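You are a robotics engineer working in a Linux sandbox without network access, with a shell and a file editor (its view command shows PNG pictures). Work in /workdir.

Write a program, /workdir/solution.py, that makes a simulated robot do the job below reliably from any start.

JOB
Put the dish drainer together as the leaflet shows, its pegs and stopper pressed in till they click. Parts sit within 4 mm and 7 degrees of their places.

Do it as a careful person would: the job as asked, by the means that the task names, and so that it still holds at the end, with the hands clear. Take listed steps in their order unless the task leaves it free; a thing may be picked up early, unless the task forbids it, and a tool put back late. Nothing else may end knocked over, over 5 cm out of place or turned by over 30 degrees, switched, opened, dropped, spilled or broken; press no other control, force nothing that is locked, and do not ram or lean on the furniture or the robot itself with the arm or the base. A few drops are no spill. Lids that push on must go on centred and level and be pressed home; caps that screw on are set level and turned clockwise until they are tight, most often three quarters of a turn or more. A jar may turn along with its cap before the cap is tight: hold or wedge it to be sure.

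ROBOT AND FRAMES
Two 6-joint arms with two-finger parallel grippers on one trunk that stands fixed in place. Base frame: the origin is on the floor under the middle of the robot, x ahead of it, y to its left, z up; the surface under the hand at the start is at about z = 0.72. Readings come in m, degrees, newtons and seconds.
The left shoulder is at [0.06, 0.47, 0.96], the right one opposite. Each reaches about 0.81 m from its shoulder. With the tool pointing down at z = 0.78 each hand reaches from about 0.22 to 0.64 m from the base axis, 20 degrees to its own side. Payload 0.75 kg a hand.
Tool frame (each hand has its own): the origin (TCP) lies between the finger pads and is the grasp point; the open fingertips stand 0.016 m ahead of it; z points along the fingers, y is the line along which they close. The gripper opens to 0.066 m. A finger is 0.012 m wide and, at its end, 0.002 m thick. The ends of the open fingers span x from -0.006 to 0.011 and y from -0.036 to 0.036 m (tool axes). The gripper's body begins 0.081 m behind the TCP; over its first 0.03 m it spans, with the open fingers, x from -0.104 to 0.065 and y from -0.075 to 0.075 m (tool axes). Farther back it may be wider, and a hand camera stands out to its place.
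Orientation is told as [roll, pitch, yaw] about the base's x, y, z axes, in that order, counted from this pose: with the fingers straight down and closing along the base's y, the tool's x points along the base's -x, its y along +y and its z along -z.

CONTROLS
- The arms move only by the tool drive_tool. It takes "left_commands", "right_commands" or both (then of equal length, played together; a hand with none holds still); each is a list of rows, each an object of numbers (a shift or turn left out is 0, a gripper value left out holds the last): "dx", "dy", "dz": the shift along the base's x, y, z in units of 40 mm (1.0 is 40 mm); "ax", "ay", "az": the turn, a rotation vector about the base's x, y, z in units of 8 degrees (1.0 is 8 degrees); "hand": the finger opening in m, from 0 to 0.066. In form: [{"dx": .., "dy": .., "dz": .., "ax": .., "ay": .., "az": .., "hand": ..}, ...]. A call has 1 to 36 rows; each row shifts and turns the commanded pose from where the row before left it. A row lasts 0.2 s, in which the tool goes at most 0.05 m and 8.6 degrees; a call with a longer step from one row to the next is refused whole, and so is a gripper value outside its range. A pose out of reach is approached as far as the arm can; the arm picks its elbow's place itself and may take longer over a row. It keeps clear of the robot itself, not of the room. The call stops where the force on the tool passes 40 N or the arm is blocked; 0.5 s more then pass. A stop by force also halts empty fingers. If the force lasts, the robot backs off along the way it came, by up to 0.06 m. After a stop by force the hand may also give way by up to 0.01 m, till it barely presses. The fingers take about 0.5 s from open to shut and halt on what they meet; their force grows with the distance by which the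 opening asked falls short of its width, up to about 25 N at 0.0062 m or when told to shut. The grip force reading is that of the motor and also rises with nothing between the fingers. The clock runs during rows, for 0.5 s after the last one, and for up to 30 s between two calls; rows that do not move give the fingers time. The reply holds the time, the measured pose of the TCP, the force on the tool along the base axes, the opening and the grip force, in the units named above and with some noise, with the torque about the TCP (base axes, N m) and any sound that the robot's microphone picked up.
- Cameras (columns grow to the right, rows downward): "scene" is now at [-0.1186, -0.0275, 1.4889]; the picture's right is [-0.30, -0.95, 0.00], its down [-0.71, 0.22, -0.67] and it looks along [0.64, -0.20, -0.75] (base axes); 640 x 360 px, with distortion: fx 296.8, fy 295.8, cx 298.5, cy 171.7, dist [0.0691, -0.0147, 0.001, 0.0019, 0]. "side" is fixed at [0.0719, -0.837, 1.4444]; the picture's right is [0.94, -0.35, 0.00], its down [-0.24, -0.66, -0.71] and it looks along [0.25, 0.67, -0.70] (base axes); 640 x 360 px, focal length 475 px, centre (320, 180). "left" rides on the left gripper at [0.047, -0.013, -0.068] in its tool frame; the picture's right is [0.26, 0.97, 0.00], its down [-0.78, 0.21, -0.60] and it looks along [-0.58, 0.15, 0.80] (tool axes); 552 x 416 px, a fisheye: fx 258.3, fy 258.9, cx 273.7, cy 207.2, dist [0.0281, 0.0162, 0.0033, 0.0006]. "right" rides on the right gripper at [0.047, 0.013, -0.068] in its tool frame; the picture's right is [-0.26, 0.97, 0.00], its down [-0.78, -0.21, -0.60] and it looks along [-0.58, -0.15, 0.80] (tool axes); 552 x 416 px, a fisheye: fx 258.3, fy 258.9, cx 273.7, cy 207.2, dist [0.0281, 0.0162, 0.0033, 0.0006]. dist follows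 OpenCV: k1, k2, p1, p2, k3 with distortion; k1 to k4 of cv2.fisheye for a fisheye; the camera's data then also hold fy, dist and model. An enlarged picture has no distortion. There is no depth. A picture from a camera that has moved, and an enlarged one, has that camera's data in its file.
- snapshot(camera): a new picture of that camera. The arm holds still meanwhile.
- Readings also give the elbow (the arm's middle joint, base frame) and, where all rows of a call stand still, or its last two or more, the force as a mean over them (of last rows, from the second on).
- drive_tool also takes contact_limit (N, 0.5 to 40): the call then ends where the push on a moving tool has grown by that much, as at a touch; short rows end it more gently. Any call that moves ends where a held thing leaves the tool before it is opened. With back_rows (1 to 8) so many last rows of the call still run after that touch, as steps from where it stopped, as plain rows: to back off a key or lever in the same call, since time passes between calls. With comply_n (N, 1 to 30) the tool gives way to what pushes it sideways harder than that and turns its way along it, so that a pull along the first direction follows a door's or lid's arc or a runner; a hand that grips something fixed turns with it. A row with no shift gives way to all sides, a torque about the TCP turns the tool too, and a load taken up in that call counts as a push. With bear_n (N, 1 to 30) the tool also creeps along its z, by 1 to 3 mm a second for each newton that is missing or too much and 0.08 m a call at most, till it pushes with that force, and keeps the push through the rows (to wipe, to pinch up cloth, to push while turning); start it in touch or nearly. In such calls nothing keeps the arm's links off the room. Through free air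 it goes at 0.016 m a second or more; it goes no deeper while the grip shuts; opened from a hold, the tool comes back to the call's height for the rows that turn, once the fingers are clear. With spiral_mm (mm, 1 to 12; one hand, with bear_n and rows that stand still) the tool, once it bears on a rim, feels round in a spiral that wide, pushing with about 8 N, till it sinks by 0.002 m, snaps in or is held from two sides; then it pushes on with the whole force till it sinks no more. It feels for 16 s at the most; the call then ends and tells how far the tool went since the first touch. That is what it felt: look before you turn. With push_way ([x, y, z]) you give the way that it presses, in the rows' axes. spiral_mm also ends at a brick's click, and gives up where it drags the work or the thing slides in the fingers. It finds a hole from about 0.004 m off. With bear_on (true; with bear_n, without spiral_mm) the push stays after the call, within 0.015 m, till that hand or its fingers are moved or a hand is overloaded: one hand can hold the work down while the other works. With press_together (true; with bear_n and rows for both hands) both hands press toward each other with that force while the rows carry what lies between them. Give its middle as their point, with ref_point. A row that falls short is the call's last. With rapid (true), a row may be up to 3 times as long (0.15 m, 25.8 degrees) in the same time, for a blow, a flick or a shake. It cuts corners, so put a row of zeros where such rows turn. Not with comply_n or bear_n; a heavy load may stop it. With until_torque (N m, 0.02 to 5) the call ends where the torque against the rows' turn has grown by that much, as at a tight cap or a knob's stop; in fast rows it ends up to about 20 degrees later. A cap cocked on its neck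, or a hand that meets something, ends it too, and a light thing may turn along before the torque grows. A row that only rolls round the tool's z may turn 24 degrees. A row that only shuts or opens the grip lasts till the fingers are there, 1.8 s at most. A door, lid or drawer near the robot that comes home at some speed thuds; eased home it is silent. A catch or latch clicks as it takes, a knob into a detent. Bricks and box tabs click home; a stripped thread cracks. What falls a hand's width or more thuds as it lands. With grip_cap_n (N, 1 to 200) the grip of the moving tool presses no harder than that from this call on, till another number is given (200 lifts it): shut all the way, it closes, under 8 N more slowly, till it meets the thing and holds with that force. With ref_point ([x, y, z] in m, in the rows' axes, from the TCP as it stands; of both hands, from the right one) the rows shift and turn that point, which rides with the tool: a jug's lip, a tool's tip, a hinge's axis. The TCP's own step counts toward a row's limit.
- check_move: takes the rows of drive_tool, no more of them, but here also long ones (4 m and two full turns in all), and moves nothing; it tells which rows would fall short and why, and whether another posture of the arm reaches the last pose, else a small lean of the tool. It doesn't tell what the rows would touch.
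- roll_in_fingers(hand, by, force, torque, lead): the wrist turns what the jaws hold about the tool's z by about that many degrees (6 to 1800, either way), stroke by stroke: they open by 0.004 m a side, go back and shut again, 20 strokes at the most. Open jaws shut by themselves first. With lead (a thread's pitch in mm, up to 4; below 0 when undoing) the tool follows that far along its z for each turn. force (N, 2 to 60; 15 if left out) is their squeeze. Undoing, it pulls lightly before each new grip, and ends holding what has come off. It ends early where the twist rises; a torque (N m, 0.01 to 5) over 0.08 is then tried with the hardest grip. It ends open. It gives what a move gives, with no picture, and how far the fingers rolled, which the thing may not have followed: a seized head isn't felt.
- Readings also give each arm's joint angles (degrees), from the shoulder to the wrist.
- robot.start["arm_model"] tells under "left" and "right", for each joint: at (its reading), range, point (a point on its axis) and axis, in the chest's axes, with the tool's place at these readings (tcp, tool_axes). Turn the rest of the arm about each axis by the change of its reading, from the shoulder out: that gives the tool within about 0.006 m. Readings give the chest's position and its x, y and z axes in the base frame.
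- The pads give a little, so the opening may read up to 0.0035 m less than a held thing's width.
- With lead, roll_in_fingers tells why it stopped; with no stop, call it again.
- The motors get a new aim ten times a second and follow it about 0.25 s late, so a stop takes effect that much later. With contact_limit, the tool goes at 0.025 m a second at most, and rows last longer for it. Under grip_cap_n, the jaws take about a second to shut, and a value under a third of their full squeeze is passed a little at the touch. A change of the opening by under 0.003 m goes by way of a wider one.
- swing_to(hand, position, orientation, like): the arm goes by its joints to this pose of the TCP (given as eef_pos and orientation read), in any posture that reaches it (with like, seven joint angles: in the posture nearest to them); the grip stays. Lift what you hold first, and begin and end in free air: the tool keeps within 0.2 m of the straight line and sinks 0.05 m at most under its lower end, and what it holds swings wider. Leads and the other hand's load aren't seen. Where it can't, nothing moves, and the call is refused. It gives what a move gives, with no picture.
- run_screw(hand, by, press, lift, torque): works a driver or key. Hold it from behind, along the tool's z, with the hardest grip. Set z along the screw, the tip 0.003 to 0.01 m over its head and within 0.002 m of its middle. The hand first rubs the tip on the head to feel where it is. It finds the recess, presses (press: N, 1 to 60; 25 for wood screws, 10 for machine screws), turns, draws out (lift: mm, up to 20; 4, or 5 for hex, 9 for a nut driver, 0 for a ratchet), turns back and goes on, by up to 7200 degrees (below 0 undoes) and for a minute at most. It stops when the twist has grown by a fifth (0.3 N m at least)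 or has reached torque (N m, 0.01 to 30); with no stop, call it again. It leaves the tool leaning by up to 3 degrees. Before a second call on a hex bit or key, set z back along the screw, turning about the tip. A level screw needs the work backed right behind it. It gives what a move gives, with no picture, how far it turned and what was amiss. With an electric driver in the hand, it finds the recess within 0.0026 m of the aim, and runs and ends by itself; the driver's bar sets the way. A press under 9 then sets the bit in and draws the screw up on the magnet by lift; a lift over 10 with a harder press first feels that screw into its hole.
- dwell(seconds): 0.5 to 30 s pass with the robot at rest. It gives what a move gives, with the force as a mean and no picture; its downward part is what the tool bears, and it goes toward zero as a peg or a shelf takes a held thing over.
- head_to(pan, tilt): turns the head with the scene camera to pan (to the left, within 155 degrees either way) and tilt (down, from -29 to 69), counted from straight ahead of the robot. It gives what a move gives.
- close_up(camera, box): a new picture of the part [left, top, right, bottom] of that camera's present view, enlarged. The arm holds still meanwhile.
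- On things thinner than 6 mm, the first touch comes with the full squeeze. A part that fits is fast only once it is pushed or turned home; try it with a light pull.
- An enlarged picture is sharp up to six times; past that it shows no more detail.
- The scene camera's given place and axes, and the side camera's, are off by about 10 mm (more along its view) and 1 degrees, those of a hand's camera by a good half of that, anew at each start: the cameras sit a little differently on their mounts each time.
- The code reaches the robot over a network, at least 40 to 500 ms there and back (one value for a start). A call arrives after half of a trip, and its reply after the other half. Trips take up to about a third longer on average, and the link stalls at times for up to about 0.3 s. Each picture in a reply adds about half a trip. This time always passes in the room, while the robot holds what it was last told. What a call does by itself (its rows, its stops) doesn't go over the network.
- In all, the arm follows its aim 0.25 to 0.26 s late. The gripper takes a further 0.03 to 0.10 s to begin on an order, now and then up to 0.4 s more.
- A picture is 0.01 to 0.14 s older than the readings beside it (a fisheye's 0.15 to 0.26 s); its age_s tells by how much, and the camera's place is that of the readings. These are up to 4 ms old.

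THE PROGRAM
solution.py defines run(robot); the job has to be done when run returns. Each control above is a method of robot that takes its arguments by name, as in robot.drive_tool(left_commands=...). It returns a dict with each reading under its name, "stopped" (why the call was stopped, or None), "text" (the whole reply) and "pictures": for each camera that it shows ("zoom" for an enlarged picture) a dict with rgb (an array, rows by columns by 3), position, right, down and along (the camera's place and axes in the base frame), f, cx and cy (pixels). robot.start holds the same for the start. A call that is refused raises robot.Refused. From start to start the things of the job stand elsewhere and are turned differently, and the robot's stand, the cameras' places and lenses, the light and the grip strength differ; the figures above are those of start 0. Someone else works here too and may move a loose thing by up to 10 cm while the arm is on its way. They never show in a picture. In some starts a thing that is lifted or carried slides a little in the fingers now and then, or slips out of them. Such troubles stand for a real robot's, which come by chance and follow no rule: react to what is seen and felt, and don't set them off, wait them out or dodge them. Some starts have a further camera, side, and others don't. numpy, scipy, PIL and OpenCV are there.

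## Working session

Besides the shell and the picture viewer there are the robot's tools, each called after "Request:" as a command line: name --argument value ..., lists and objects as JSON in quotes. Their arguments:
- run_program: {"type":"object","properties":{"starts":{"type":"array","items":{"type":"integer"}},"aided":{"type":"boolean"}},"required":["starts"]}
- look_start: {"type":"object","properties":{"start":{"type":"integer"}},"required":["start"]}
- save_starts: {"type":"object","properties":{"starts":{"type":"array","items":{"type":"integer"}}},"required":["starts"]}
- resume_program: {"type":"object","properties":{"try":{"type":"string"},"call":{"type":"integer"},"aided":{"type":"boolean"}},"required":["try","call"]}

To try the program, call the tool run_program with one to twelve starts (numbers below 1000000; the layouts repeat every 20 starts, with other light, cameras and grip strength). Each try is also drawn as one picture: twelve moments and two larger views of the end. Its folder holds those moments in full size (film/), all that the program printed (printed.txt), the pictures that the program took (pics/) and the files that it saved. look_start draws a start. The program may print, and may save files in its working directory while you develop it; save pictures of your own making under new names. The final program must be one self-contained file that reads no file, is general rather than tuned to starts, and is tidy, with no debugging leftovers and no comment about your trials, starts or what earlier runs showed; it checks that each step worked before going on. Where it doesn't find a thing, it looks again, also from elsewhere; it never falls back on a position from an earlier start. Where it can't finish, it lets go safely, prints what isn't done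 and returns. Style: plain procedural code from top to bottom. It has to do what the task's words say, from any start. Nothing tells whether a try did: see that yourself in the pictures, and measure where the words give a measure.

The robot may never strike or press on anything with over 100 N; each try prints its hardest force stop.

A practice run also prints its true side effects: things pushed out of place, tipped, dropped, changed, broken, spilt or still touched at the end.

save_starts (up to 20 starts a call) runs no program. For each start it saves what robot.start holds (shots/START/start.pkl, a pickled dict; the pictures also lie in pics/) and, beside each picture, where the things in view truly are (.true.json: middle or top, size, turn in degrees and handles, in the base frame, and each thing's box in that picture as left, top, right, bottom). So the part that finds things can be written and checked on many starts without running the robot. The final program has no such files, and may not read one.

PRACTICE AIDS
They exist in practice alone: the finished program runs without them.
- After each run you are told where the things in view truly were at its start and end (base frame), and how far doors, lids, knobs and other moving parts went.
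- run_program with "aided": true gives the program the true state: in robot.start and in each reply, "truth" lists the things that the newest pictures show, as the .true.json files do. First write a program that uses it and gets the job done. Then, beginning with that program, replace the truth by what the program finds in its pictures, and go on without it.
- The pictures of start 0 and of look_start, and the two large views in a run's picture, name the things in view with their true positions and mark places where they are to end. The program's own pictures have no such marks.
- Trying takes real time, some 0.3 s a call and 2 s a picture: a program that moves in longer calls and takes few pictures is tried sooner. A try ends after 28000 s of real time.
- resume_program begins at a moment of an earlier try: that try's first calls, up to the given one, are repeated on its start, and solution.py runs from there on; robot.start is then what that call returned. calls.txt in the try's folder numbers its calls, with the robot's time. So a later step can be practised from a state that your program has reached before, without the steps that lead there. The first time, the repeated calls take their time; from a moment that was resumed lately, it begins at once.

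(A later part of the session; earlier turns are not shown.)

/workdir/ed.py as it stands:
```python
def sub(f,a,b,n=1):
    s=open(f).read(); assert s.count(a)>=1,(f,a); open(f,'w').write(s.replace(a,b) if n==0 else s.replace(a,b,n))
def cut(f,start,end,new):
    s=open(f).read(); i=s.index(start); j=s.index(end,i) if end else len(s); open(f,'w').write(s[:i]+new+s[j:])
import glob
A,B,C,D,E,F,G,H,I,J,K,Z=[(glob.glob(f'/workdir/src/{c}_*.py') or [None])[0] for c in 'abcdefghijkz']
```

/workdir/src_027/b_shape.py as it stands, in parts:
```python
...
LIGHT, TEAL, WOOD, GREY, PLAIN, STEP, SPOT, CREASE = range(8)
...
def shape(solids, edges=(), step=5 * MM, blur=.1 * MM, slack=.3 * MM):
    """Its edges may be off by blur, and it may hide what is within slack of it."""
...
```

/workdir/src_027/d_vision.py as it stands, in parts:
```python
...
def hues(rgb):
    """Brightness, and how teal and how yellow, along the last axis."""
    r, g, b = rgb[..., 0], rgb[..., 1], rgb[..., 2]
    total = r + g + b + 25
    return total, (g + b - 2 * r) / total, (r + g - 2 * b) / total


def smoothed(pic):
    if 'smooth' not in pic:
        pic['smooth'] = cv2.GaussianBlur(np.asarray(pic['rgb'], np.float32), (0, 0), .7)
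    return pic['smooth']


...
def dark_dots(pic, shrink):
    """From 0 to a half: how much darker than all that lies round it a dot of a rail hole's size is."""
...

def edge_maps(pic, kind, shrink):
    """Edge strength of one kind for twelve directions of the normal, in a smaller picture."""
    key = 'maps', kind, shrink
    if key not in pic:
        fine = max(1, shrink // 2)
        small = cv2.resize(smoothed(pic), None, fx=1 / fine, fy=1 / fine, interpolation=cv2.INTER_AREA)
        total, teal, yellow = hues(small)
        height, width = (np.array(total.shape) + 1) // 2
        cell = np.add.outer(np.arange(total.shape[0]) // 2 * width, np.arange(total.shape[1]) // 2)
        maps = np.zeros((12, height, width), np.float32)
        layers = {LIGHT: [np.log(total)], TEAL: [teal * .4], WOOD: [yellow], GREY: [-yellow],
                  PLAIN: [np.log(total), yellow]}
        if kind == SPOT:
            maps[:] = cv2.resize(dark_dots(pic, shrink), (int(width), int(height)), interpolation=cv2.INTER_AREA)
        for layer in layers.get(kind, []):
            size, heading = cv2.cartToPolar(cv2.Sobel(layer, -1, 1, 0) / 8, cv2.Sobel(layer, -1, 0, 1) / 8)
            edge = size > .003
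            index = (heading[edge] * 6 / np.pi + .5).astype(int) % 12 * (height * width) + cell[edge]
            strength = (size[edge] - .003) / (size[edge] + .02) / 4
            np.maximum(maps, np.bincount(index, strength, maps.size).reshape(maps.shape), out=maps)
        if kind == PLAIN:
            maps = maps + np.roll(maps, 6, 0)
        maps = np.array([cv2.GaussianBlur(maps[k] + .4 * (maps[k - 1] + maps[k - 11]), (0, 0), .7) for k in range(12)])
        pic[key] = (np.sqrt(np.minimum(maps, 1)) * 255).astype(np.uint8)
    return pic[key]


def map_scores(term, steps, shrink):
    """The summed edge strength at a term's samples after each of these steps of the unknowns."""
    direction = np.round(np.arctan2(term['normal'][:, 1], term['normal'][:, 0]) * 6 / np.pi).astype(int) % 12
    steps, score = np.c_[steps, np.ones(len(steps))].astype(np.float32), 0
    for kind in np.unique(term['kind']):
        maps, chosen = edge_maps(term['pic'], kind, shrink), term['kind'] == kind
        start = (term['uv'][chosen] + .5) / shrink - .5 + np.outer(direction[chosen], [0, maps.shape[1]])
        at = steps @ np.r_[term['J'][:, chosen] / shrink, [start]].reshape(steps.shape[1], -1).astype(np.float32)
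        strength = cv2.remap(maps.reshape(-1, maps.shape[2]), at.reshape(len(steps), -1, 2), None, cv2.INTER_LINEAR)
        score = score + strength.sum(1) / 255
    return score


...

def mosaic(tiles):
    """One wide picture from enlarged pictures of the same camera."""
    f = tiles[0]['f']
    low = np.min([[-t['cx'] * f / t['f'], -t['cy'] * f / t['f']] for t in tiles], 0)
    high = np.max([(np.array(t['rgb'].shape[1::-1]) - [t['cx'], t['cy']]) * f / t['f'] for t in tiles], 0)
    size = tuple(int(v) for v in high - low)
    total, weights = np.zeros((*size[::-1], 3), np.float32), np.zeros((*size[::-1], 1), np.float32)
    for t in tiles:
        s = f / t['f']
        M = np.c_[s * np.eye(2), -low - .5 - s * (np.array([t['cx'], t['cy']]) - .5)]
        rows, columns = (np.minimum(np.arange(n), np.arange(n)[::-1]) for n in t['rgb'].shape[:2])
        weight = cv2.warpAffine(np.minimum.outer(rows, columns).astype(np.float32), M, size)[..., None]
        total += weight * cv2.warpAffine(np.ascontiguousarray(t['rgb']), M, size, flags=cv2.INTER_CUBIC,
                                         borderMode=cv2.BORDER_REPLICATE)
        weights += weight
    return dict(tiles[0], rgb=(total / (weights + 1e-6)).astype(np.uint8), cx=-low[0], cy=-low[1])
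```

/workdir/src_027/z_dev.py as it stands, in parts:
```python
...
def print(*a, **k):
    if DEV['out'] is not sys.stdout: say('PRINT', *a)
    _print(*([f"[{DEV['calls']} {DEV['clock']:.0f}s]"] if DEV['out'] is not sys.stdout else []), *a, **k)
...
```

Request:
run_program --starts '[504,505,506,511,513,514,515,517,521,522,529,532]' --aided false

```text
start 504: the program ran to its end; ended at 1256 s after 679 calls; force stops 0; side effects: none; picture: runs/027_start504/film.png
truly, at the start (base frame, m): bamboo rail middle [0.373, 0.347, 0.742], turned 92.0 degrees; bamboo rail middle [0.37, -0.065, 0.742], turned -92.0 degrees; plate hoop middle [0.452, 0.35, 0.779], turned -90.0 degrees; plate hoop middle [0.49, 0.35, 0.779], turned -90.0 degrees; plate hoop middle [0.528, 0.35, 0.779], turned -90.0 degrees; plate hoop middle [0.566, 0.35, 0.779], turned -90.0 degrees; plate hoop middle [0.604, 0.35, 0.779], turned -90.0 degrees; plate hoop middle [0.642, 0.35, 0.779], turned -90.0 degrees; cutlery cup middle [0.413, -0.359, 0.773], turned 61.0 degrees; cup divider middle [0.485, -0.175, 0.786], turned -90.0 degrees; glass peg middle [0.62, -0.275, 0.792], turned -90.0 degrees; glass peg middle [0.56, -0.275, 0.792], turned -90.0 degrees; glass peg middle [0.5, -0.275, 0.792], turned -90.0 degrees; drain stopper middle [0.308, -0.213, 0.734], turned -162.0 degrees; oak work board middle [0.495, 0.07, 0.735], turned -90.0 degrees; drainer base middle [0.535, 0.07, 0.742], turned -90.0 degrees
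truly, at the end (base frame, m): bamboo rail middle [0.457, 0.11, 0.747], turned 90.0 degrees; bamboo rail middle [0.557, 0.11, 0.747], turned -90.0 degrees; plate hoop middle [0.507, 0.124, 0.784], turned 0.0 degrees; plate hoop middle [0.507, 0.022, 0.784], turned 0.0 degrees; plate hoop middle [0.507, 0.059, 0.784], turned 0.0 degrees; plate hoop middle [0.508, 0.162, 0.784], turned 0.0 degrees; plate hoop middle [0.507, 0.095, 0.784], turned 0.0 degrees; plate hoop middle [0.508, 0.195, 0.784], turned 0.0 degrees; cutlery cup middle [0.572, -0.046, 0.782], turned -90.0 degrees; cup divider middle [0.572, -0.045, 0.795], turned -90.0 degrees; glass peg middle [0.614, 0.03, 0.797], turned -120.0 degrees; glass peg middle [0.613, 0.11, 0.797], turned -75.0 degrees; glass peg middle [0.613, 0.19, 0.797], turned 121.0 degrees; drain stopper middle [0.465, -0.046, 0.751], turned -102.0 degrees
Trouble: the peg 2 does not find its way in
Trouble: the divider 1 does not find its way in
The dish drainer is put together.

start 505: the program did not end by itself; ended at 6 s after 15 calls; force stops 0; side effects: none; picture: runs/027_start505/film.png
truly, at the start (base frame, m): bamboo rail middle [0.346, 0.267, 0.742], turned 75.0 degrees; bamboo rail middle [0.37, -0.115, 0.742], turned -92.0 degrees; plate hoop middle [0.452, 0.3, 0.779], turned -90.0 degrees; plate hoop middle [0.49, 0.3, 0.779], turned -90.0 degrees; plate hoop middle [0.528, 0.3, 0.779], turned -90.0 degrees; plate hoop middle [0.566, 0.3, 0.779], turned -90.0 degrees; plate hoop middle [0.604, 0.3, 0.779], turned -90.0 degrees; plate hoop middle [0.642, 0.3, 0.779], turned -90.0 degrees; cutlery cup middle [0.561, -0.41, 0.773], turned 147.0 degrees; cup divider middle [0.485, -0.225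, 0.786], turned -90.0 degrees; glass peg middle [0.62, -0.325, 0.792], turned -90.0 degrees; glass peg middle [0.56, -0.325, 0.792], turned -90.0 degrees; glass peg middle [0.5, -0.325, 0.792], turned -90.0 degrees; drain stopper middle [0.35, -0.289, 0.744], turned -29.0 degrees; oak work board middle [0.495, 0.02, 0.735], turned -90.0 degrees; drainer base middle [0.535, 0.02, 0.742], turned -90.0 degrees
truly, at the end (base frame, m): bamboo rail middle [0.346, 0.267, 0.742], turned 75.0 degrees; bamboo rail middle [0.37, -0.115, 0.742], turned -92.0 degrees; plate hoop middle [0.452, 0.3, 0.779], turned -90.0 degrees; plate hoop middle [0.49, 0.3, 0.779], turned -90.0 degrees; plate hoop middle [0.528, 0.3, 0.779], turned -90.0 degrees; plate hoop middle [0.566, 0.3, 0.779], turned -90.0 degrees; plate hoop middle [0.604, 0.3, 0.779], turned -90.0 degrees; plate hoop middle [0.642, 0.3, 0.779], turned -90.0 degrees; cutlery cup middle [0.561, -0.41, 0.773], turned 147.0 degrees; cup divider middle [0.485, -0.225, 0.786], turned -90.0 degrees; glass peg middle [0.62, -0.325, 0.792], turned -90.0 degrees; glass peg middle [0.56, -0.325, 0.792], turned -90.0 degrees; glass peg middle [0.5, -0.325, 0.792], turned -90.0 degrees; drain stopper middle [0.35, -0.289, 0.744], turned -29.0 degrees

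start 506: the program ran to its end; ended at 1028 s after 579 calls; force stops 0; side effects: none; picture: runs/027_start506/film.png
truly, at the start (base frame, m): bamboo rail middle [0.307, 0.07, 0.732], turned -87.0 degrees; bamboo rail middle [0.376, -0.078, 0.742], turned 98.0 degrees; plate hoop middle [0.452, 0.3, 0.779], turned -90.0 degrees; plate hoop middle [0.49, 0.3, 0.779], turned -90.0 degrees; plate hoop middle [0.528, 0.3, 0.779], turned -90.0 degrees; plate hoop middle [0.566, 0.3, 0.779], turned -90.0 degrees; plate hoop middle [0.604, 0.3, 0.779], turned -90.0 degrees; plate hoop middle [0.642, 0.3, 0.779], turned -90.0 degrees; cutlery cup middle [0.642, -0.248, 0.777], turned -108.0 degrees; cup divider middle [0.485, -0.225, 0.786], turned -90.0 degrees; glass peg middle [0.62, -0.325, 0.792], turned -90.0 degrees; glass peg middle [0.56, -0.325, 0.792], turned -90.0 degrees; glass peg middle [0.5, -0.325, 0.792], turned -90.0 degrees; drain stopper middle [0.313, -0.236, 0.734], turned 2.0 degrees; oak work board middle [0.495, 0.02, 0.735], turned -90.0 degrees; drainer base middle [0.535, 0.02, 0.742], turned -90.0 degrees
truly, at the end (base frame, m): bamboo rail middle [0.457, 0.06, 0.747], turned -90.0 degrees; bamboo rail middle [0.557, 0.06, 0.747], turned 90.0 degrees; plate hoop middle [0.507, 0.077, 0.784], turned 0.0 degrees; plate hoop middle [0.508, 0.012, 0.784], turned 0.0 degrees; plate hoop middle [0.507, -0.027, 0.784], turned 0.0 degrees; plate hoop middle [0.508, 0.043, 0.784], turned 0.0 degrees; plate hoop middle [0.507, 0.113, 0.784], turned 0.0 degrees; plate hoop middle [0.506, 0.145, 0.784], turned -180.0 degrees; cutlery cup middle [0.572, -0.096, 0.782], turned -90.0 degrees; cup divider middle [0.573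, -0.096, 0.795], turned 90.0 degrees; glass peg middle [0.613, -0.02, 0.797], turned -89.0 degrees; glass peg middle [0.613, 0.14, 0.797], turned 16.0 degrees; glass peg middle [0.613, 0.06, 0.797], turned -124.0 degrees; drain stopper middle [0.465, -0.096, 0.751], turned 48.0 degrees
The dish drainer is put together.

start 511: the program ran to its end; ended at 1045 s after 559 calls; force stops 0; side effects: none; picture: runs/027_start511/film.png
truly, at the start (base frame, m): bamboo rail middle [0.305, 0.229, 0.742], turned -98.0 degrees; bamboo rail middle [0.287, -0.214, 0.742], turned 107.0 degrees; plate hoop middle [0.402, 0.3, 0.779], turned -90.0 degrees; plate hoop middle [0.44, 0.3, 0.779], turned -90.0 degrees; plate hoop middle [0.478, 0.3, 0.779], turned -90.0 degrees; plate hoop middle [0.516, 0.3, 0.779], turned -90.0 degrees; plate hoop middle [0.554, 0.3, 0.779], turned -90.0 degrees; plate hoop middle [0.592, 0.3, 0.779], turned -90.0 degrees; cutlery cup middle [0.574, -0.227, 0.777], turned -5.0 degrees; cup divider middle [0.435, -0.225, 0.786], turned -90.0 degrees; glass peg middle [0.57, -0.325, 0.792], turned -90.0 degrees; glass peg middle [0.51, -0.325, 0.792], turned -90.0 degrees; glass peg middle [0.45, -0.325, 0.792], turned -90.0 degrees; drain stopper middle [0.296, -0.032, 0.744], turned -175.0 degrees; oak work board middle [0.445, 0.02, 0.735], turned -90.0 degrees; drainer base middle [0.485, 0.02, 0.742], turned -90.0 degrees
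truly, at the end (base frame, m): bamboo rail middle [0.407, 0.06, 0.747], turned -90.0 degrees; bamboo rail middle [0.507, 0.059, 0.747], turned 90.0 degrees; plate hoop middle [0.457, 0.042, 0.784], turned 0.0 degrees; plate hoop middle [0.457, 0.01, 0.784], turned 0.0 degrees; plate hoop middle [0.457, -0.028, 0.784], turned 0.0 degrees; plate hoop middle [0.457, 0.077, 0.784], turned 0.0 degrees; plate hoop middle [0.457, 0.111, 0.784], turned -1.0 degrees; plate hoop middle [0.458, 0.144, 0.784], turned 179.0 degrees; cutlery cup middle [0.521, -0.096, 0.782], turned -90.0 degrees; cup divider middle [0.522, -0.096, 0.795], turned -89.0 degrees; glass peg middle [0.563, 0.059, 0.797], turned -87.0 degrees; glass peg middle [0.563, 0.14, 0.797], turned -75.0 degrees; glass peg middle [0.563, -0.021, 0.797], turned -101.0 degrees; drain stopper middle [0.415, -0.096, 0.751], turned 170.0 degrees
The dish drainer is put together.

start 513: the program ran to its end; ended at 1200 s after 564 calls; force stops 0; side effects: none; picture: runs/027_start513/film.png
truly, at the start (base frame, m): bamboo rail middle [0.284, 0.185, 0.742], turned 72.0 degrees; bamboo rail middle [0.282, -0.123, 0.742], turned 85.0 degrees; plate hoop middle [0.402, 0.3, 0.779], turned -90.0 degrees; plate hoop middle [0.44, 0.3, 0.779], turned -90.0 degrees; plate hoop middle [0.478, 0.3, 0.779], turned -90.0 degrees; plate hoop middle [0.516, 0.3, 0.779], turned -90.0 degrees; plate hoop middle [0.554, 0.3, 0.779], turned -90.0 degrees; plate hoop middle [0.592, 0.3, 0.779], turned -90.0 degrees; cutlery cup middle [0.647, -0.282, 0.767], turned 2.0 degrees; cup divider middle [0.435, -0.225, 0.786], turned -90.0 degrees; glass peg middle [0.57, -0.325, 0.792], turned -90.0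 degrees; glass peg middle [0.51, -0.325, 0.792], turned -90.0 degrees; glass peg middle [0.45, -0.325, 0.792], turned -90.0 degrees; drain stopper middle [0.293, -0.338, 0.744], turned -73.0 degrees; oak work board middle [0.445, 0.02, 0.735], turned -90.0 degrees; drainer base middle [0.485, 0.02, 0.742], turned -90.0 degrees
truly, at the end (base frame, m): bamboo rail middle [0.407, 0.06, 0.747], turned 90.0 degrees; bamboo rail middle [0.507, 0.06, 0.747], turned 90.0 degrees; plate hoop middle [0.457, 0.045, 0.784], turned 0.0 degrees; plate hoop middle [0.458, 0.077, 0.784], turned 0.0 degrees; plate hoop middle [0.458, -0.024, 0.784], turned 0.0 degrees; plate hoop middle [0.457, 0.112, 0.784], turned 0.0 degrees; plate hoop middle [0.457, 0.009, 0.784], turned 0.0 degrees; plate hoop middle [0.458, 0.145, 0.784], turned 0.0 degrees; cutlery cup middle [0.522, -0.096, 0.782], turned -90.0 degrees; cup divider middle [0.522, -0.096, 0.795], turned 90.0 degrees; glass peg middle [0.563, 0.06, 0.797], turned 3.0 degrees; glass peg middle [0.563, 0.14, 0.797], turned -87.0 degrees; glass peg middle [0.563, -0.02, 0.797], turned -102.0 degrees; drain stopper middle [0.415, -0.096, 0.751], turned -13.0 degrees
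The dish drainer is put together.

start 514: the program ran to its end; ended at 1089 s after 611 calls; force stops 0; side effects: none; picture: runs/027_start514/film.png
truly, at the start (base frame, m): bamboo rail middle [0.42, 0.105, 0.742], turned -87.0 degrees; bamboo rail middle [0.361, -0.274, 0.732], turned -93.0 degrees; plate hoop middle [0.502, 0.25, 0.779], turned -90.0 degrees; plate hoop middle [0.54, 0.25, 0.779], turned -90.0 degrees; plate hoop middle [0.578, 0.25, 0.779], turned -90.0 degrees; plate hoop middle [0.616, 0.25, 0.779], turned -90.0 degrees; plate hoop middle [0.654, 0.25, 0.779], turned -90.0 degrees; plate hoop middle [0.692, 0.25, 0.779], turned -90.0 degrees; cutlery cup middle [0.574, -0.473, 0.767], turned -125.0 degrees; cup divider middle [0.535, -0.275, 0.786], turned -90.0 degrees; glass peg middle [0.67, -0.375, 0.792], turned -90.0 degrees; glass peg middle [0.61, -0.375, 0.792], turned -90.0 degrees; glass peg middle [0.55, -0.375, 0.792], turned -90.0 degrees; drain stopper middle [0.495, -0.369, 0.744], turned -105.0 degrees; oak work board middle [0.545, -0.03, 0.735], turned -90.0 degrees; drainer base middle [0.585, -0.03, 0.742], turned -90.0 degrees
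truly, at the end (base frame, m): bamboo rail middle [0.47, 0.026, 0.747], turned -90.0 degrees; bamboo rail middle [0.57, 0.027, 0.747], turned 90.0 degrees; plate hoop middle [0.52, -0.056, 0.784], turned -179.0 degrees; plate hoop middle [0.519, -0.026, 0.784], turned -179.0 degrees; plate hoop middle [0.52, 0.012, 0.784], turned -179.0 degrees; plate hoop middle [0.519, 0.043, 0.784], turned -179.0 degrees; plate hoop middle [0.519, 0.075, 0.784], turned -179.0 degrees; plate hoop middle [0.52, 0.113, 0.784], turned -179.0 degrees; cutlery cup middle [0.585, -0.129, 0.782], turned -89.0 degrees; cup divider middle [0.585, -0.129, 0.795], turned 91.0 degrees; glass peg middle [0.626, -0.053, 0.797], turned -107.0 degrees; glass peg middle [0.625, 0.107, 0.797], turned -4.0 degrees; glass peg middle [0.626, 0.027, 0.797], turned -86.0 degrees; drain stopper middle [0.478, -0.13, 0.751], turned -105.0 degrees
The dish drainer is put together.

start 515: the program ran to its end; ended at 1098 s after 595 calls; force stops 0; side effects: none; picture: runs/027_start515/film.png
truly, at the start (base frame, m): bamboo rail middle [0.319, 0.132, 0.742], turned 94.0 degrees; bamboo rail middle [0.326, -0.155, 0.742], turned -82.0 degrees; plate hoop middle [0.402, 0.3, 0.779], turned -90.0 degrees; plate hoop middle [0.44, 0.3, 0.779], turned -90.0 degrees; plate hoop middle [0.478, 0.3, 0.779], turned -90.0 degrees; plate hoop middle [0.516, 0.3, 0.779], turned -90.0 degrees; plate hoop middle [0.554, 0.3, 0.779], turned -90.0 degrees; plate hoop middle [0.592, 0.3, 0.779], turned -90.0 degrees; cutlery cup middle [0.558, -0.416, 0.773], turned 164.0 degrees; cup divider middle [0.435, -0.225, 0.786], turned -90.0 degrees; glass peg middle [0.57, -0.325, 0.792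], turned -90.0 degrees; glass peg middle [0.51, -0.325, 0.792], turned -90.0 degrees; glass peg middle [0.45, -0.325, 0.792], turned -90.0 degrees; drain stopper middle [0.662, -0.314, 0.734], turned -2.0 degrees; oak work board middle [0.445, 0.02, 0.735], turned -90.0 degrees; drainer base middle [0.485, 0.02, 0.742], turned -90.0 degrees
truly, at the end (base frame, m): bamboo rail middle [0.407, 0.06, 0.747], turned 90.0 degrees; bamboo rail middle [0.507, 0.061, 0.747], turned -90.0 degrees; plate hoop middle [0.457, 0.012, 0.784], turned 1.0 degrees; plate hoop middle [0.458, 0.041, 0.784], turned 1.0 degrees; plate hoop middle [0.457, -0.022, 0.784], turned 1.0 degrees; plate hoop middle [0.457, 0.077, 0.784], turned 1.0 degrees; plate hoop middle [0.457, 0.11, 0.784], turned 1.0 degrees; plate hoop middle [0.457, 0.146, 0.784], turned 1.0 degrees; cutlery cup middle [0.522, -0.096, 0.782], turned 90.0 degrees; cup divider middle [0.523, -0.095, 0.795], turned -90.0 degrees; glass peg middle [0.563, 0.14, 0.797], turned 86.0 degrees; glass peg middle [0.564, -0.02, 0.797], turned -102.0 degrees; glass peg middle [0.563, 0.06, 0.797], turned 47.0 degrees; drain stopper middle [0.416, -0.096, 0.751], turned 132.0 degrees
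The dish drainer is put together.

start 517: the program ran to its end; ended at 1010 s after 570 calls; force stops 0; side effects: none; picture: runs/027_start517/film.png
truly, at the start (base frame, m): bamboo rail middle [0.32, 0.105, 0.742], turned -87.0 degrees; bamboo rail middle [0.37, -0.337, 0.742], turned 81.0 degrees; plate hoop middle [0.402, 0.25, 0.779], turned -90.0 degrees; plate hoop middle [0.44, 0.25, 0.779], turned -90.0 degrees; plate hoop middle [0.478, 0.25, 0.779], turned -90.0 degrees; plate hoop middle [0.516, 0.25, 0.779], turned -90.0 degrees; plate hoop middle [0.554, 0.25, 0.779], turned -90.0 degrees; plate hoop middle [0.592, 0.25, 0.779], turned -90.0 degrees; cutlery cup middle [0.541, -0.467, 0.773], turned 12.0 degrees; cup divider middle [0.435, -0.275, 0.786], turned -90.0 degrees; glass peg middle [0.57, -0.375, 0.792], turned -90.0 degrees; glass peg middle [0.51, -0.375, 0.792], turned -90.0 degrees; glass peg middle [0.45, -0.375, 0.792], turned -90.0 degrees; drain stopper middle [0.306, -0.35, 0.744], turned -122.0 degrees; drainer base middle [0.485, -0.03, 0.742], turned -90.0 degrees; oak work board middle [0.445, -0.03, 0.735], turned -90.0 degrees
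truly, at the end (base frame, m): bamboo rail middle [0.406, 0.01, 0.747], turned -90.0 degrees; bamboo rail middle [0.506, 0.01, 0.747], turned 90.0 degrees; plate hoop middle [0.457, -0.073, 0.784], turned -180.0 degrees; plate hoop middle [0.457, 0.027, 0.784], turned 0.0 degrees; plate hoop middle [0.457, -0.041, 0.784], turned 0.0 degrees; plate hoop middle [0.457, -0.007, 0.784], turned 0.0 degrees; plate hoop middle [0.457, 0.062, 0.784], turned 0.0 degrees; plate hoop middle [0.457, 0.093, 0.784], turned 0.0 degrees; cutlery cup middle [0.522, -0.146, 0.782], turned 90.0 degrees; cup divider middle [0.522, -0.146, 0.795], turned -90.0 degrees; glass peg middle [0.563, 0.01, 0.797], turned -89.0 degrees; glass peg middle [0.562, 0.09, 0.797], turned -54.0 degrees; glass peg middle [0.562, -0.07, 0.797], turned -29.0 degrees; drain stopper middle [0.415, -0.146, 0.751], turned -121.0 degrees
The dish drainer is put together.

start 521: the program ran to its end; ended at 1136 s after 639 calls; force stops 0; side effects: none; picture: runs/027_start521/film.png
truly, at the start (base frame, m): bamboo rail middle [0.32, 0.155, 0.742], turned -87.0 degrees; bamboo rail middle [0.32, -0.115, 0.742], turned -92.0 degrees; plate hoop middle [0.402, 0.3, 0.779], turned -90.0 degrees; plate hoop middle [0.44, 0.3, 0.779], turned -90.0 degrees; plate hoop middle [0.478, 0.3, 0.779], turned -90.0 degrees; plate hoop middle [0.516, 0.3, 0.779], turned -90.0 degrees; plate hoop middle [0.554, 0.3, 0.779], turned -90.0 degrees; plate hoop middle [0.592, 0.3, 0.779], turned -90.0 degrees; cutlery cup middle [0.518, -0.239, 0.777], turned -61.0 degrees; cup divider middle [0.435, -0.225, 0.786], turned -90.0 degrees; glass peg middle [0.57, -0.325, 0.792], turned -90.0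 degrees; glass peg middle [0.51, -0.325, 0.792], turned -90.0 degrees; glass peg middle [0.45, -0.325, 0.792], turned -90.0 degrees; drain stopper middle [0.285, -0.345, 0.744], turned 24.0 degrees; oak work board middle [0.445, 0.02, 0.735], turned -90.0 degrees; drainer base middle [0.485, 0.02, 0.742], turned -90.0 degrees
truly, at the end (base frame, m): bamboo rail middle [0.407, 0.06, 0.747], turned -90.0 degrees; bamboo rail middle [0.507, 0.06, 0.747], turned -90.0 degrees; plate hoop middle [0.457, 0.009, 0.784], turned 1.0 degrees; plate hoop middle [0.458, 0.045, 0.784], turned 0.0 degrees; plate hoop middle [0.457, -0.025, 0.784], turned 0.0 degrees; plate hoop middle [0.457, 0.077, 0.784], turned 1.0 degrees; plate hoop middle [0.457, 0.109, 0.784], turned -180.0 degrees; plate hoop middle [0.458, 0.147, 0.784], turned -180.0 degrees; cutlery cup middle [0.521, -0.096, 0.782], turned -90.0 degrees; cup divider middle [0.522, -0.096, 0.795], turned -90.0 degrees; glass peg middle [0.563, 0.06, 0.797], turned -86.0 degrees; glass peg middle [0.563, 0.14, 0.797], turned -62.0 degrees; glass peg middle [0.563, -0.02, 0.798], turned -101.0 degrees; drain stopper middle [0.415, -0.096, 0.751], turned 24.0 degrees
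Trouble: the left arm was stopped: stopped in row 8 (left hand): the held thing left the tool; the commanded pose is now the measured one
The dish drainer is put together.

start 522: the program did not end by itself; ended at 9 s after 15 calls; force stops 0; side effects: none; picture: runs/027_start522/film.png
truly, at the start (base frame, m): bamboo rail middle [0.37, 0.105, 0.742], turned -87.0 degrees; bamboo rail middle [0.37, -0.165, 0.742], turned -92.0 degrees; plate hoop middle [0.452, 0.25, 0.779], turned -90.0 degrees; plate hoop middle [0.49, 0.25, 0.779], turned -90.0 degrees; plate hoop middle [0.528, 0.25, 0.779], turned -90.0 degrees; plate hoop middle [0.566, 0.25, 0.779], turned -90.0 degrees; plate hoop middle [0.604, 0.25, 0.779], turned -90.0 degrees; plate hoop middle [0.642, 0.25, 0.779], turned -90.0 degrees; cutlery cup middle [0.418, -0.363, 0.777], turned -149.0 degrees; cup divider middle [0.485, -0.275, 0.786], turned -90.0 degrees; glass peg middle [0.62, -0.375, 0.792], turned -90.0 degrees; glass peg middle [0.56, -0.375, 0.792], turned -90.0 degrees; glass peg middle [0.5, -0.375, 0.792], turned -90.0 degrees; drain stopper middle [0.675, -0.336, 0.736], turned -41.0 degrees; oak work board middle [0.495, -0.03, 0.735], turned -90.0 degrees; drainer base middle [0.535, -0.03, 0.742], turned -90.0 degrees
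truly, at the end (base frame, m): bamboo rail middle [0.37, 0.105, 0.742], turned -87.0 degrees; bamboo rail middle [0.37, -0.165, 0.742], turned -92.0 degrees; plate hoop middle [0.452, 0.25, 0.779], turned -90.0 degrees; plate hoop middle [0.49, 0.25, 0.779], turned -90.0 degrees; plate hoop middle [0.528, 0.25, 0.779], turned -90.0 degrees; plate hoop middle [0.566, 0.25, 0.779], turned -90.0 degrees; plate hoop middle [0.604, 0.25, 0.779], turned -90.0 degrees; plate hoop middle [0.642, 0.25, 0.779], turned -90.0 degrees; cutlery cup middle [0.418, -0.363, 0.777], turned -149.0 degrees; cup divider middle [0.485, -0.275, 0.786], turned -90.0 degrees; glass peg middle [0.62, -0.375, 0.792], turned -90.0 degrees; glass peg middle [0.56, -0.375, 0.792], turned -90.0 degrees; glass peg middle [0.5, -0.375, 0.792], turned -90.0 degrees; drain stopper middle [0.675, -0.336, 0.736], turned -41.0 degrees

start 529: the program ran to its end; ended at 1031 s after 563 calls; force stops 0; side effects: none; picture: runs/027_start529/film.png
truly, at the start (base frame, m): bamboo rail middle [0.306, 0.162, 0.742], turned -114.0 degrees; bamboo rail middle [0.269, -0.087, 0.74], turned -102.0 degrees; plate hoop middle [0.402, 0.3, 0.779], turned -90.0 degrees; plate hoop middle [0.44, 0.3, 0.779], turned -90.0 degrees; plate hoop middle [0.478, 0.3, 0.779], turned -90.0 degrees; plate hoop middle [0.516, 0.3, 0.779], turned -90.0 degrees; plate hoop middle [0.554, 0.3, 0.779], turned -90.0 degrees; plate hoop middle [0.592, 0.3, 0.779], turned -90.0 degrees; cutlery cup middle [0.545, -0.215, 0.777], turned -90.0 degrees; cup divider middle [0.435, -0.225, 0.786], turned -90.0 degrees; glass peg middle [0.57, -0.325, 0.792], turned -90.0 degrees; glass peg middle [0.51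, -0.325, 0.792], turned -90.0 degrees; glass peg middle [0.45, -0.325, 0.792], turned -90.0 degrees; drain stopper middle [0.355, -0.353, 0.744], turned -158.0 degrees; oak work board middle [0.445, 0.02, 0.735], turned -90.0 degrees; drainer base middle [0.485, 0.02, 0.742], turned -90.0 degrees
truly, at the end (base frame, m): bamboo rail middle [0.408, 0.06, 0.747], turned -90.0 degrees; bamboo rail middle [0.508, 0.061, 0.747], turned -90.0 degrees; plate hoop middle [0.458, 0.079, 0.784], turned 1.0 degrees; plate hoop middle [0.458, 0.009, 0.784], turned 1.0 degrees; plate hoop middle [0.458, 0.111, 0.784], turned 1.0 degrees; plate hoop middle [0.458, -0.025, 0.784], turned 1.0 degrees; plate hoop middle [0.458, 0.145, 0.784], turned 1.0 degrees; plate hoop middle [0.458, 0.043, 0.784], turned 1.0 degrees; cutlery cup middle [0.522, -0.095, 0.782], turned -90.0 degrees; cup divider middle [0.523, -0.095, 0.795], turned -90.0 degrees; glass peg middle [0.563, 0.06, 0.798], turned -106.0 degrees; glass peg middle [0.563, 0.14, 0.797], turned -63.0 degrees; glass peg middle [0.563, -0.02, 0.798], turned -12.0 degrees; drain stopper middle [0.416, -0.096, 0.751], turned -113.0 degrees
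truly, parts that move: brown mailer right inner wall turns from 90 (shut) to 0 (open) degrees: 0 at the start, 0 to 0 on the way, 0 at the end
The dish drainer is put together.

start 532: the program ran to its end; ended at 1436 s after 775 calls; force stops 0; side effects: none; picture: runs/027_start532/film.png
truly, at the start (base frame, m): bamboo rail middle [0.383, 0.138, 0.742], turned -99.0 degrees; bamboo rail middle [0.396, -0.268, 0.742], turned 78.0 degrees; plate hoop middle [0.502, 0.3, 0.779], turned -90.0 degrees; plate hoop middle [0.54, 0.3, 0.779], turned -90.0 degrees; plate hoop middle [0.578, 0.3, 0.779], turned -90.0 degrees; plate hoop middle [0.616, 0.3, 0.779], turned -90.0 degrees; plate hoop middle [0.654, 0.3, 0.779], turned -90.0 degrees; plate hoop middle [0.692, 0.3, 0.779], turned -90.0 degrees; cutlery cup middle [0.768, -0.284, 0.767], turned 43.0 degrees; cup divider middle [0.535, -0.225, 0.786], turned -90.0 degrees; glass peg middle [0.67, -0.325, 0.792], turned -90.0 degrees; glass peg middle [0.61, -0.325, 0.792], turned -90.0 degrees; glass peg middle [0.55, -0.325, 0.792], turned -90.0 degrees; drain stopper middle [0.695, -0.391, 0.736], turned 105.0 degrees
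truly, at the end (base frame, m): bamboo rail middle [0.469, 0.069, 0.747], turned 92.0 degrees; bamboo rail middle [0.569, 0.072, 0.747], turned 92.0 degrees; plate hoop middle [0.521, 0.019, 0.784], turned 2.0 degrees; plate hoop middle [0.522, -0.017, 0.784], turned 2.0 degrees; plate hoop middle [0.519, 0.087, 0.784], turned 2.0 degrees; plate hoop middle [0.519, 0.054, 0.784], turned -178.0 degrees; plate hoop middle [0.518, 0.121, 0.784], turned -178.0 degrees; plate hoop middle [0.516, 0.158, 0.784], turned -178.0 degrees; cutlery cup middle [0.589, -0.083, 0.782], turned 92.0 degrees; cup divider middle [0.589, -0.083, 0.795], turned -88.0 degrees; glass peg middle [0.628, -0.006, 0.797], turned -98.0 degrees; glass peg middle [0.623, 0.154, 0.797], turned 30.0 degrees; glass peg middle [0.625, 0.074, 0.797], turned -83.0 degrees; drain stopper middle [0.482, -0.086, 0.751], turned 161.0 degrees
Trouble: the peg 2 does not find its way in
The dish drainer is put together.
```

```bash
cd /workdir && for s in 505 522; do echo == $s; ls runs/027_start$s runs/027_start$s/pics | head -40; cat runs/027_start$s/printed.txt; cut -c1-200 runs/027_start$s/calls.txt; done
```

```text
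== 505
runs/027_start505:
calls.txt
film
film.png
pics
printed.txt
solution.py

runs/027_start505/pics:
000_left.json
000_left.png
000_right.json
000_right.png
000_scene.json
000_scene.png
000_side.json
000_side.png
004_zoom.json
004_zoom.png
005_zoom.json
005_zoom.png
006_zoom.json
006_zoom.png
008_zoom.json
008_zoom.png
009_zoom.json
009_zoom.png
010_zoom.json
010_zoom.png
011_zoom.json
011_zoom.png
012_zoom.json
012_zoom.png
013_zoom.json
013_zoom.png
014_zoom.json
014_zoom.png
015_zoom.json
015_zoom.png
016_zoom.json
1 1.3 s swing_to
2 3.5 s swing_to
3 4.7 s head_to
4 4.7 s close_up
5 4.9 s close_up
6 5.0 s close_up
7 5.2 s close_up
8 5.3 s close_up
9 5.4 s close_up
10 5.6 s close_up
11 5.7 s close_up
12 5.9 s close_up
13 6.0 s close_up
14 6.2 s close_up
15 6.3 s close_up
== 522
runs/027_start522:
calls.txt
film
film.png
pics
printed.txt
solution.py

runs/027_start522/pics:
000_left.json
000_left.png
000_right.json
000_right.png
000_scene.json
000_scene.png
000_side.json
000_side.png
004_zoom.json
004_zoom.png
006_zoom.json
006_zoom.png
007_zoom.json
007_zoom.png
008_zoom.json
008_zoom.png
009_zoom.json
009_zoom.png
010_zoom.json
010_zoom.png
011_zoom.json
011_zoom.png
012_zoom.json
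012_zoom.png
013_zoom.json
013_zoom.png
014_zoom.json
014_zoom.png
015_zoom.json
015_zoom.png
016_zoom.json
1 1.2 s swing_to
2 3.7 s swing_to
3 4.9 s head_to
4 5.1 s close_up
5 5.4 s close_up
6 5.8 s close_up
7 6.1 s close_up
8 6.4 s close_up
9 6.7 s close_up
10 7.0 s close_up
11 7.3 s close_up
12 7.6 s close_up
13 7.9 s close_up
14 8.2 s close_up
15 8.5 s close_up
```

Request:
save_starts --starts '[505,522]'

```text
shots/505: start.pkl, pics/000_scene.true.json, pics/000_right.true.json, pics/000_left.true.json, pics/000_side.true.json
shots/522: start.pkl, pics/000_scene.true.json, pics/000_right.true.json, pics/000_left.true.json, pics/000_side.true.json
```

```bash
cd /workdir && cat runs/027_start505/pics/016_zoom.json; echo; ls -la --time-style=full-iso runs/027_start505 runs/027_start505/pics runs/027_start522 runs/027_start522/pics | cut -c24- | grep -v json | head -70; for s in 504 506 511 513 514 515 517 521 529 532; do echo $s $(stat -c %y runs/027_start$s/pics/000_left.png | cut -c12-19) $(stat -c %y runs/027_start$s/film.png| cut -c12-19) $(sed -n '15,17p' runs/027_start$s/calls.txt); done; free -m; nproc; cat /sys/fs/cgroup/memory.max /sys/fs/cgroup/memory.events 2>/dev/null
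```

```text
{"position": [-0.1226, -0.0043, 1.4877], "right": [-0.0509, -0.9987, 0.0], "down": [-0.7861, 0.04, -0.6169], "along": [0.6161, -0.0314, -0.7871], "f": 1250.6, "cx": -452.3, "cy": -153.1, "age_s": 0.033}


ent   4096 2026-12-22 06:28:06.844748696 +0000 .
ent   4096 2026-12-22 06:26:19.504742316 +0000 ..
ent    260 1970-01-01 00:00:00.000000000 +0000 calls.txt
ent   4096 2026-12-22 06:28:06.580748681 +0000 film
ent 867264 1970-01-01 00:00:00.000000000 +0000 film.png
ent   4096 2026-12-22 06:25:38.421129960 +0000 pics
ent      0 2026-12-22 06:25:13.951316119 +0000 printed.txt
ent 115654 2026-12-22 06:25:13.238289613 +0000 solution.py



t   4096 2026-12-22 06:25:38.421129960 +0000 .
t   4096 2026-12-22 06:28:06.844748696 +0000 ..
t 282514 1970-01-01 00:00:00.000000000 +0000 000_left.png
t 293569 1970-01-01 00:00:00.000000000 +0000 000_right.png
t 286771 1970-01-01 00:00:00.000000000 +0000 000_scene.png
t 332774 1970-01-01 00:00:00.000000000 +0000 000_side.png
t 256034 1970-01-01 00:00:00.000000000 +0000 004_zoom.png
t 298597 1970-01-01 00:00:00.000000000 +0000 005_zoom.png
t 287902 1970-01-01 00:00:00.000000000 +0000 006_zoom.png
t 242812 1970-01-01 00:00:00.000000000 +0000 008_zoom.png
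t 253838 1970-01-01 00:00:00.000000000 +0000 009_zoom.png
t 271167 1970-01-01 00:00:00.000000000 +0000 010_zoom.png
t 265244 1970-01-01 00:00:00.000000000 +0000 011_zoom.png
t 251774 1970-01-01 00:00:00.000000000 +0000 012_zoom.png
t 231540 1970-01-01 00:00:00.000000000 +0000 013_zoom.png
t 227301 1970-01-01 00:00:00.000000000 +0000 014_zoom.png
t 218894 1970-01-01 00:00:00.000000000 +0000 015_zoom.png
t 245053 1970-01-01 00:00:00.000000000 +0000 016_zoom.png



ent   4096 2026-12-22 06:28:35.520750401 +0000 .
ent   4096 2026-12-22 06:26:19.504742316 +0000 ..
ent    260 1970-01-01 00:00:00.000000000 +0000 calls.txt
ent   4096 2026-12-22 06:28:35.284750387 +0000 film
ent 854221 1970-01-01 00:00:00.000000000 +0000 film.png
ent   4096 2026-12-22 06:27:16.924745729 +0000 pics
ent      0 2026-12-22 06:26:18.091301548 +0000 printed.txt
ent 115654 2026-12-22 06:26:17.251618337 +0000 solution.py



t   4096 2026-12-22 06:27:16.924745729 +0000 .
t   4096 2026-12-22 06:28:35.520750401 +0000 ..
t 270968 1970-01-01 00:00:00.000000000 +0000 000_left.png
t 282635 1970-01-01 00:00:00.000000000 +0000 000_right.png
t 286947 1970-01-01 00:00:00.000000000 +0000 000_scene.png
t 311417 1970-01-01 00:00:00.000000000 +0000 000_side.png
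t 257916 1970-01-01 00:00:00.000000000 +0000 004_zoom.png
t 304183 1970-01-01 00:00:00.000000000 +0000 006_zoom.png
t 281876 1970-01-01 00:00:00.000000000 +0000 007_zoom.png
t 243767 1970-01-01 00:00:00.000000000 +0000 008_zoom.png
t 247211 1970-01-01 00:00:00.000000000 +0000 009_zoom.png
t 262230 1970-01-01 00:00:00.000000000 +0000 010_zoom.png
t 265800 1970-01-01 00:00:00.000000000 +0000 011_zoom.png
t 252667 1970-01-01 00:00:00.000000000 +0000 012_zoom.png
t 232040 1970-01-01 00:00:00.000000000 +0000 013_zoom.png
t 218852 1970-01-01 00:00:00.000000000 +0000 014_zoom.png
t 217631 1970-01-01 00:00:00.000000000 +0000 015_zoom.png
t 252325 1970-01-01 00:00:00.000000000 +0000 016_zoom.png
504 00:00:00 00:00:00 15 7.2 s close_up 16 41.8 s drive_tool 17 42.6 s swing_to
506 00:00:00 00:00:00 15 8.2 s close_up 16 43.4 s drive_tool 17 44.2 s swing_to
511 00:00:00 00:00:00 15 10.5 s close_up 16 45.5 s drive_tool 17 46.4 s swing_to
513 00:00:00 00:00:00 15 13.2 s close_up 16 48.7 s drive_tool 17 49.9 s swing_to
514 00:00:00 00:00:00 15 7.1 s close_up 16 42.6 s drive_tool 17 43.4 s swing_to
515 00:00:00 00:00:00 15 7.8 s close_up 16 42.5 s drive_tool 17 43.3 s swing_to
517 00:00:00 00:00:00 15 7.5 s close_up 16 42.7 s drive_tool 17 43.6 s swing_to
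521 00:00:00 00:00:00 15 9.1 s close_up 16 44.0 s drive_tool 17 44.9 s swing_to
529 00:00:00 00:00:00 15 10.1 s close_up 16 45.1 s drive_tool 17 46.1 s swing_to
532 00:00:00 00:00:00 15 5.6 s close_up 16 40.6 s drive_tool 17 41.5 s swing_to
               total        used        free      shared  buff/cache   available
Mem:            3991         437        3472          13         340        3554
Swap:              0           0           0
2
```

```bash
cd /workdir && python - <<'E'
from ed import *
cut(D,"def edge_maps(pic, kind, shrink):","def map_scores",'''def edge_layers(rgb, kind):
    """The one or two pictures in which an edge of this kind is a rise."""
    total, teal, yellow = hues(rgb)
    if kind in (LIGHT, PLAIN):
        return [np.log(total)] + [yellow] * (kind == PLAIN)
    return [teal * .4 if kind == TEAL else yellow if kind == WOOD else -yellow]


def edges_by_heading(layer):
    """For each of twelve directions in turn: how strongly the layer rises that way, at half its size."""
    size, heading = cv2.cartToPolar(cv2.Sobel(layer, -1, 1, 0, scale=1 / 8), cv2.Sobel(layer, -1, 0, 1, scale=1 / 8))
    even = [(0, n % 2) for n in layer.shape]
    heading = np.pad((heading * 6 / np.pi + .5).astype(np.uint8) % 12, even)
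    size = np.pad(np.maximum(size - .003, 0) / (size + .02), even)
    return (cv2.resize(size * (heading == k), None, fx=.5, fy=.5, interpolation=cv2.INTER_AREA) for k in range(12))


def edge_maps(pic, kind, shrink):
    """Edge strength of one kind for twelve directions of the normal, in a smaller picture."""
    key = 'maps', kind, shrink
    if key not in pic:
        small = smoothed(pic)
        if shrink > 2:
            small = cv2.resize(small, None, fx=2 / shrink, fy=2 / shrink, interpolation=cv2.INTER_AREA)
        if kind == SPOT:
            size = [(n + 1) // 2 for n in small.shape[1::-1]]
            maps = [cv2.resize(dark_dots(pic, shrink), size, interpolation=cv2.INTER_AREA)] * 12
        else:
            maps = [np.max(found, 0) for found in zip(*map(edges_by_heading, edge_layers(small, kind)))]
        if kind == PLAIN:
            maps = [maps[k] + maps[k + 6] for k in range(6)] * 2
        blurred = (cv2.GaussianBlur(maps[k] + .4 * (maps[k - 1] + maps[k - 11]), (0, 0), .7) for k in range(12))
        pic[key] = np.array([(np.sqrt(np.minimum(strength, 1)) * 255).astype(np.uint8) for strength in blurred])
    return pic[key]


''')
E
sed -i "s/startswith('VmRSS')/startswith('RssAnon')/" mem.py
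cat > cmpmaps.py <<'E'
import glob,json,time,numpy as np
from PIL import Image
def load(d):
    G={}; exec(''.join(open(f).read() for f in sorted(glob.glob(d+'/[a-d]_*.py'))),G); return G
O,N=load('src_027'),load('src')
tiles=[dict(json.load(open(f)),rgb=np.array(Image.open(f[:-4]+'png').convert('RGB'))) for f in sorted(glob.glob('runs/027_start505/pics/*zoom.json'))[:12]]
t=time.time();a=O['mosaic'](tiles);t1=time.time();b=N['mosaic'](tiles);print('mosaic',a['rgb'].shape,b['rgb'].shape,t1-t,time.time()-t1,abs(a['rgb'].astype(int)-b['rgb']).max(),(a['rgb']!=b['rgb']).mean(),a['cx']-b['cx'])
for base in (a,tiles[5],dict(tiles[3],rgb=tiles[3]['rgb'][:359,:633])):
    p,q=dict(base,camera='scene'),dict(base,camera='scene');to=tn=0;worst=0
    for kind in (0,1,2,3,4,6):
        for s in (2,4,8,16):
            t=time.time();x=O['edge_maps'](p,np.int64(kind),s);to+=time.time()-t
            t=time.time();y=N['edge_maps'](q,np.int64(kind),s);tn+=time.time()-t
            d=abs(x.astype(int)-y);worst=max(worst,(d>1).mean())
    print(base['rgb'].shape,round(to,2),round(tn,2),worst)
E
python cmpmaps.py; python mem.py 505
```

```text
mosaic (1022, 2197, 3) (1022, 2197, 3) 4.747779846191406 2.5883004665374756 0 0.0 0.0
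numpy 14
cv2 18
scipy 36
import 56 104
mosaic  3.0s rss 108 peak 190Traceback (most recent call last):
  File "/workdir/cmpmaps.py", line 13, in <module>
    t=time.time();y=N['edge_maps'](q,np.int64(kind),s);tn+=time.time()-t
                    ~~~~~~~~~~~~~~^^^^^^^^^^^^^^^^^^^^
  File "<string>", line 529, in edge_maps
  File "<string>", line 505, in edge_layers
TypeError: can't multiply sequence by non-int of type 'numpy.bool'
Traceback (most recent call last):
  File "/workdir/mem.py", line 31, in <module>
    G['run'](R())
    ~~~~~~~~^^^^^
  File "<string>", line 2473, in run
  File "<string>", line 2450, in persist
  File "<string>", line 2440, in attempt
  File "<string>", line 2281, in get_ready
  File "<string>", line 2271, in survey
  File "/workdir/mem.py", line 25, in g
    t=time.process_time(); o=f(*a,**k); print(n,a[1] if n=='search_for' else '',f'{time.process_time()-t:.1f}s rss',rss(),'peak',peak(),flush=True); return o
                             ~^^^^^^^^
  File "<string>", line 1338, in find_tray
  File "<string>", line 1133, in likely_poses
  File "<string>", line 542, in map_scores
  File "<string>", line 529, in edge_maps
  File "<string>", line 505, in edge_layers
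TypeError: can't multiply sequence by non-int of type 'numpy.bool'
```

```bash
cd /workdir && python - <<'E'
from ed import *
sub(D,"""        return [np.log(total)] + [yellow] * (kind == PLAIN)""","""        return [np.log(total), yellow] if kind == PLAIN else [np.log(total)]""")
cut(D,"def mosaic(tiles):",None,'''def mosaic(tiles):
    """One wide picture from enlarged pictures of the same camera."""
    f = tiles[0]['f']
    frames = np.array([(np.array([(0, 0), t['rgb'].shape[1::-1]]) - [t['cx'], t['cy']]) * f / t['f'] for t in tiles])
    low = frames[:, 0].min(0)
    width, height = (frames[:, 1].max(0) - low).astype(int)
    total, weights = np.zeros((height, width, 3), np.float32), np.full((height, width, 1), 1e-6, np.float32)
    for t, frame in zip(tiles, frames - low):
        (left, top), (right, bottom) = frame.astype(int)
        s, size, region = f / t['f'], (int(right - left), int(bottom - top)), np.s_[top:bottom, left:right]
        M = np.c_[s * np.eye(2), frame[0] - [left, top] + (s - 1) / 2]
        rows, columns = (np.minimum(np.arange(n), np.arange(n)[::-1]) for n in t['rgb'].shape[:2])
        weight = cv2.warpAffine(np.minimum.outer(rows, columns).astype(np.float32), M, size)[..., None]
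        total[region] += weight * cv2.warpAffine(np.ascontiguousarray(t['rgb']), M, size, flags=cv2.INTER_CUBIC,
                                                 borderMode=cv2.BORDER_REPLICATE)
        weights[region] += weight
    total /= weights
    return dict(tiles[0], rgb=total.astype(np.uint8), cx=-low[0], cy=-low[1])
''')
E
python cmpmaps.py; python mem.py 505
```

```text
mosaic (1022, 2197, 3) (1022, 2197, 3) 3.4692187309265137 0.1444540023803711 3 0.003365200901068616 0.0
(1022, 2197, 3) 3.16 1.13 0
(358, 640, 3) 0.15 0.12 0
(358, 633, 3) 0.15 0.12 0
numpy 14
cv2 18
scipy 36
import 57 104
mosaic  1.4s rss 75 peak 157
find_tray  2.3s rss 157 peak 210
find_leaflet  0.9s rss 170 peak 223
search_for peg 1.6s rss 190 peak 242
search_for divider 1.9s rss 164 peak 268
search_for cup 0.7s rss 164 peak 268
search_for hoop 17.8s rss 164 peak 268
search_for rail 2.9s rss 190 peak 268
search_for stopper 17.1s rss 190 peak 268
find_parts  42.8s rss 190 peak 268
{'tray': [0.551, 0.02, 0.729], 'peg 1': [0.636, -0.323, 0.778], 'peg 2': [0.576, -0.324, 0.778], 'peg 3': [0.514, -0.324, 0.778], 'divider 1': [0.502, -0.225, 0.772], 'cup 1': [0.577, -0.408, 0.762], 'hoop 1': [0.466, 0.299, 0.765], 'hoop 2': [0.658, 0.301, 0.765], 'hoop 3': [0.62, 0.301, 0.765], 'hoop 4': [0.504, 0.3, 0.765], 'hoop 5': [0.581, 0.301, 0.765], 'hoop 6': [0.542, 0.3, 0.765], 'rail 1': [0.386, -0.116, 0.728], 'rail 2': [0.361, 0.266, 0.728], 'stopper 1': [0.37, -0.291, 0.728]}
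end 66 268 52.636840528
```

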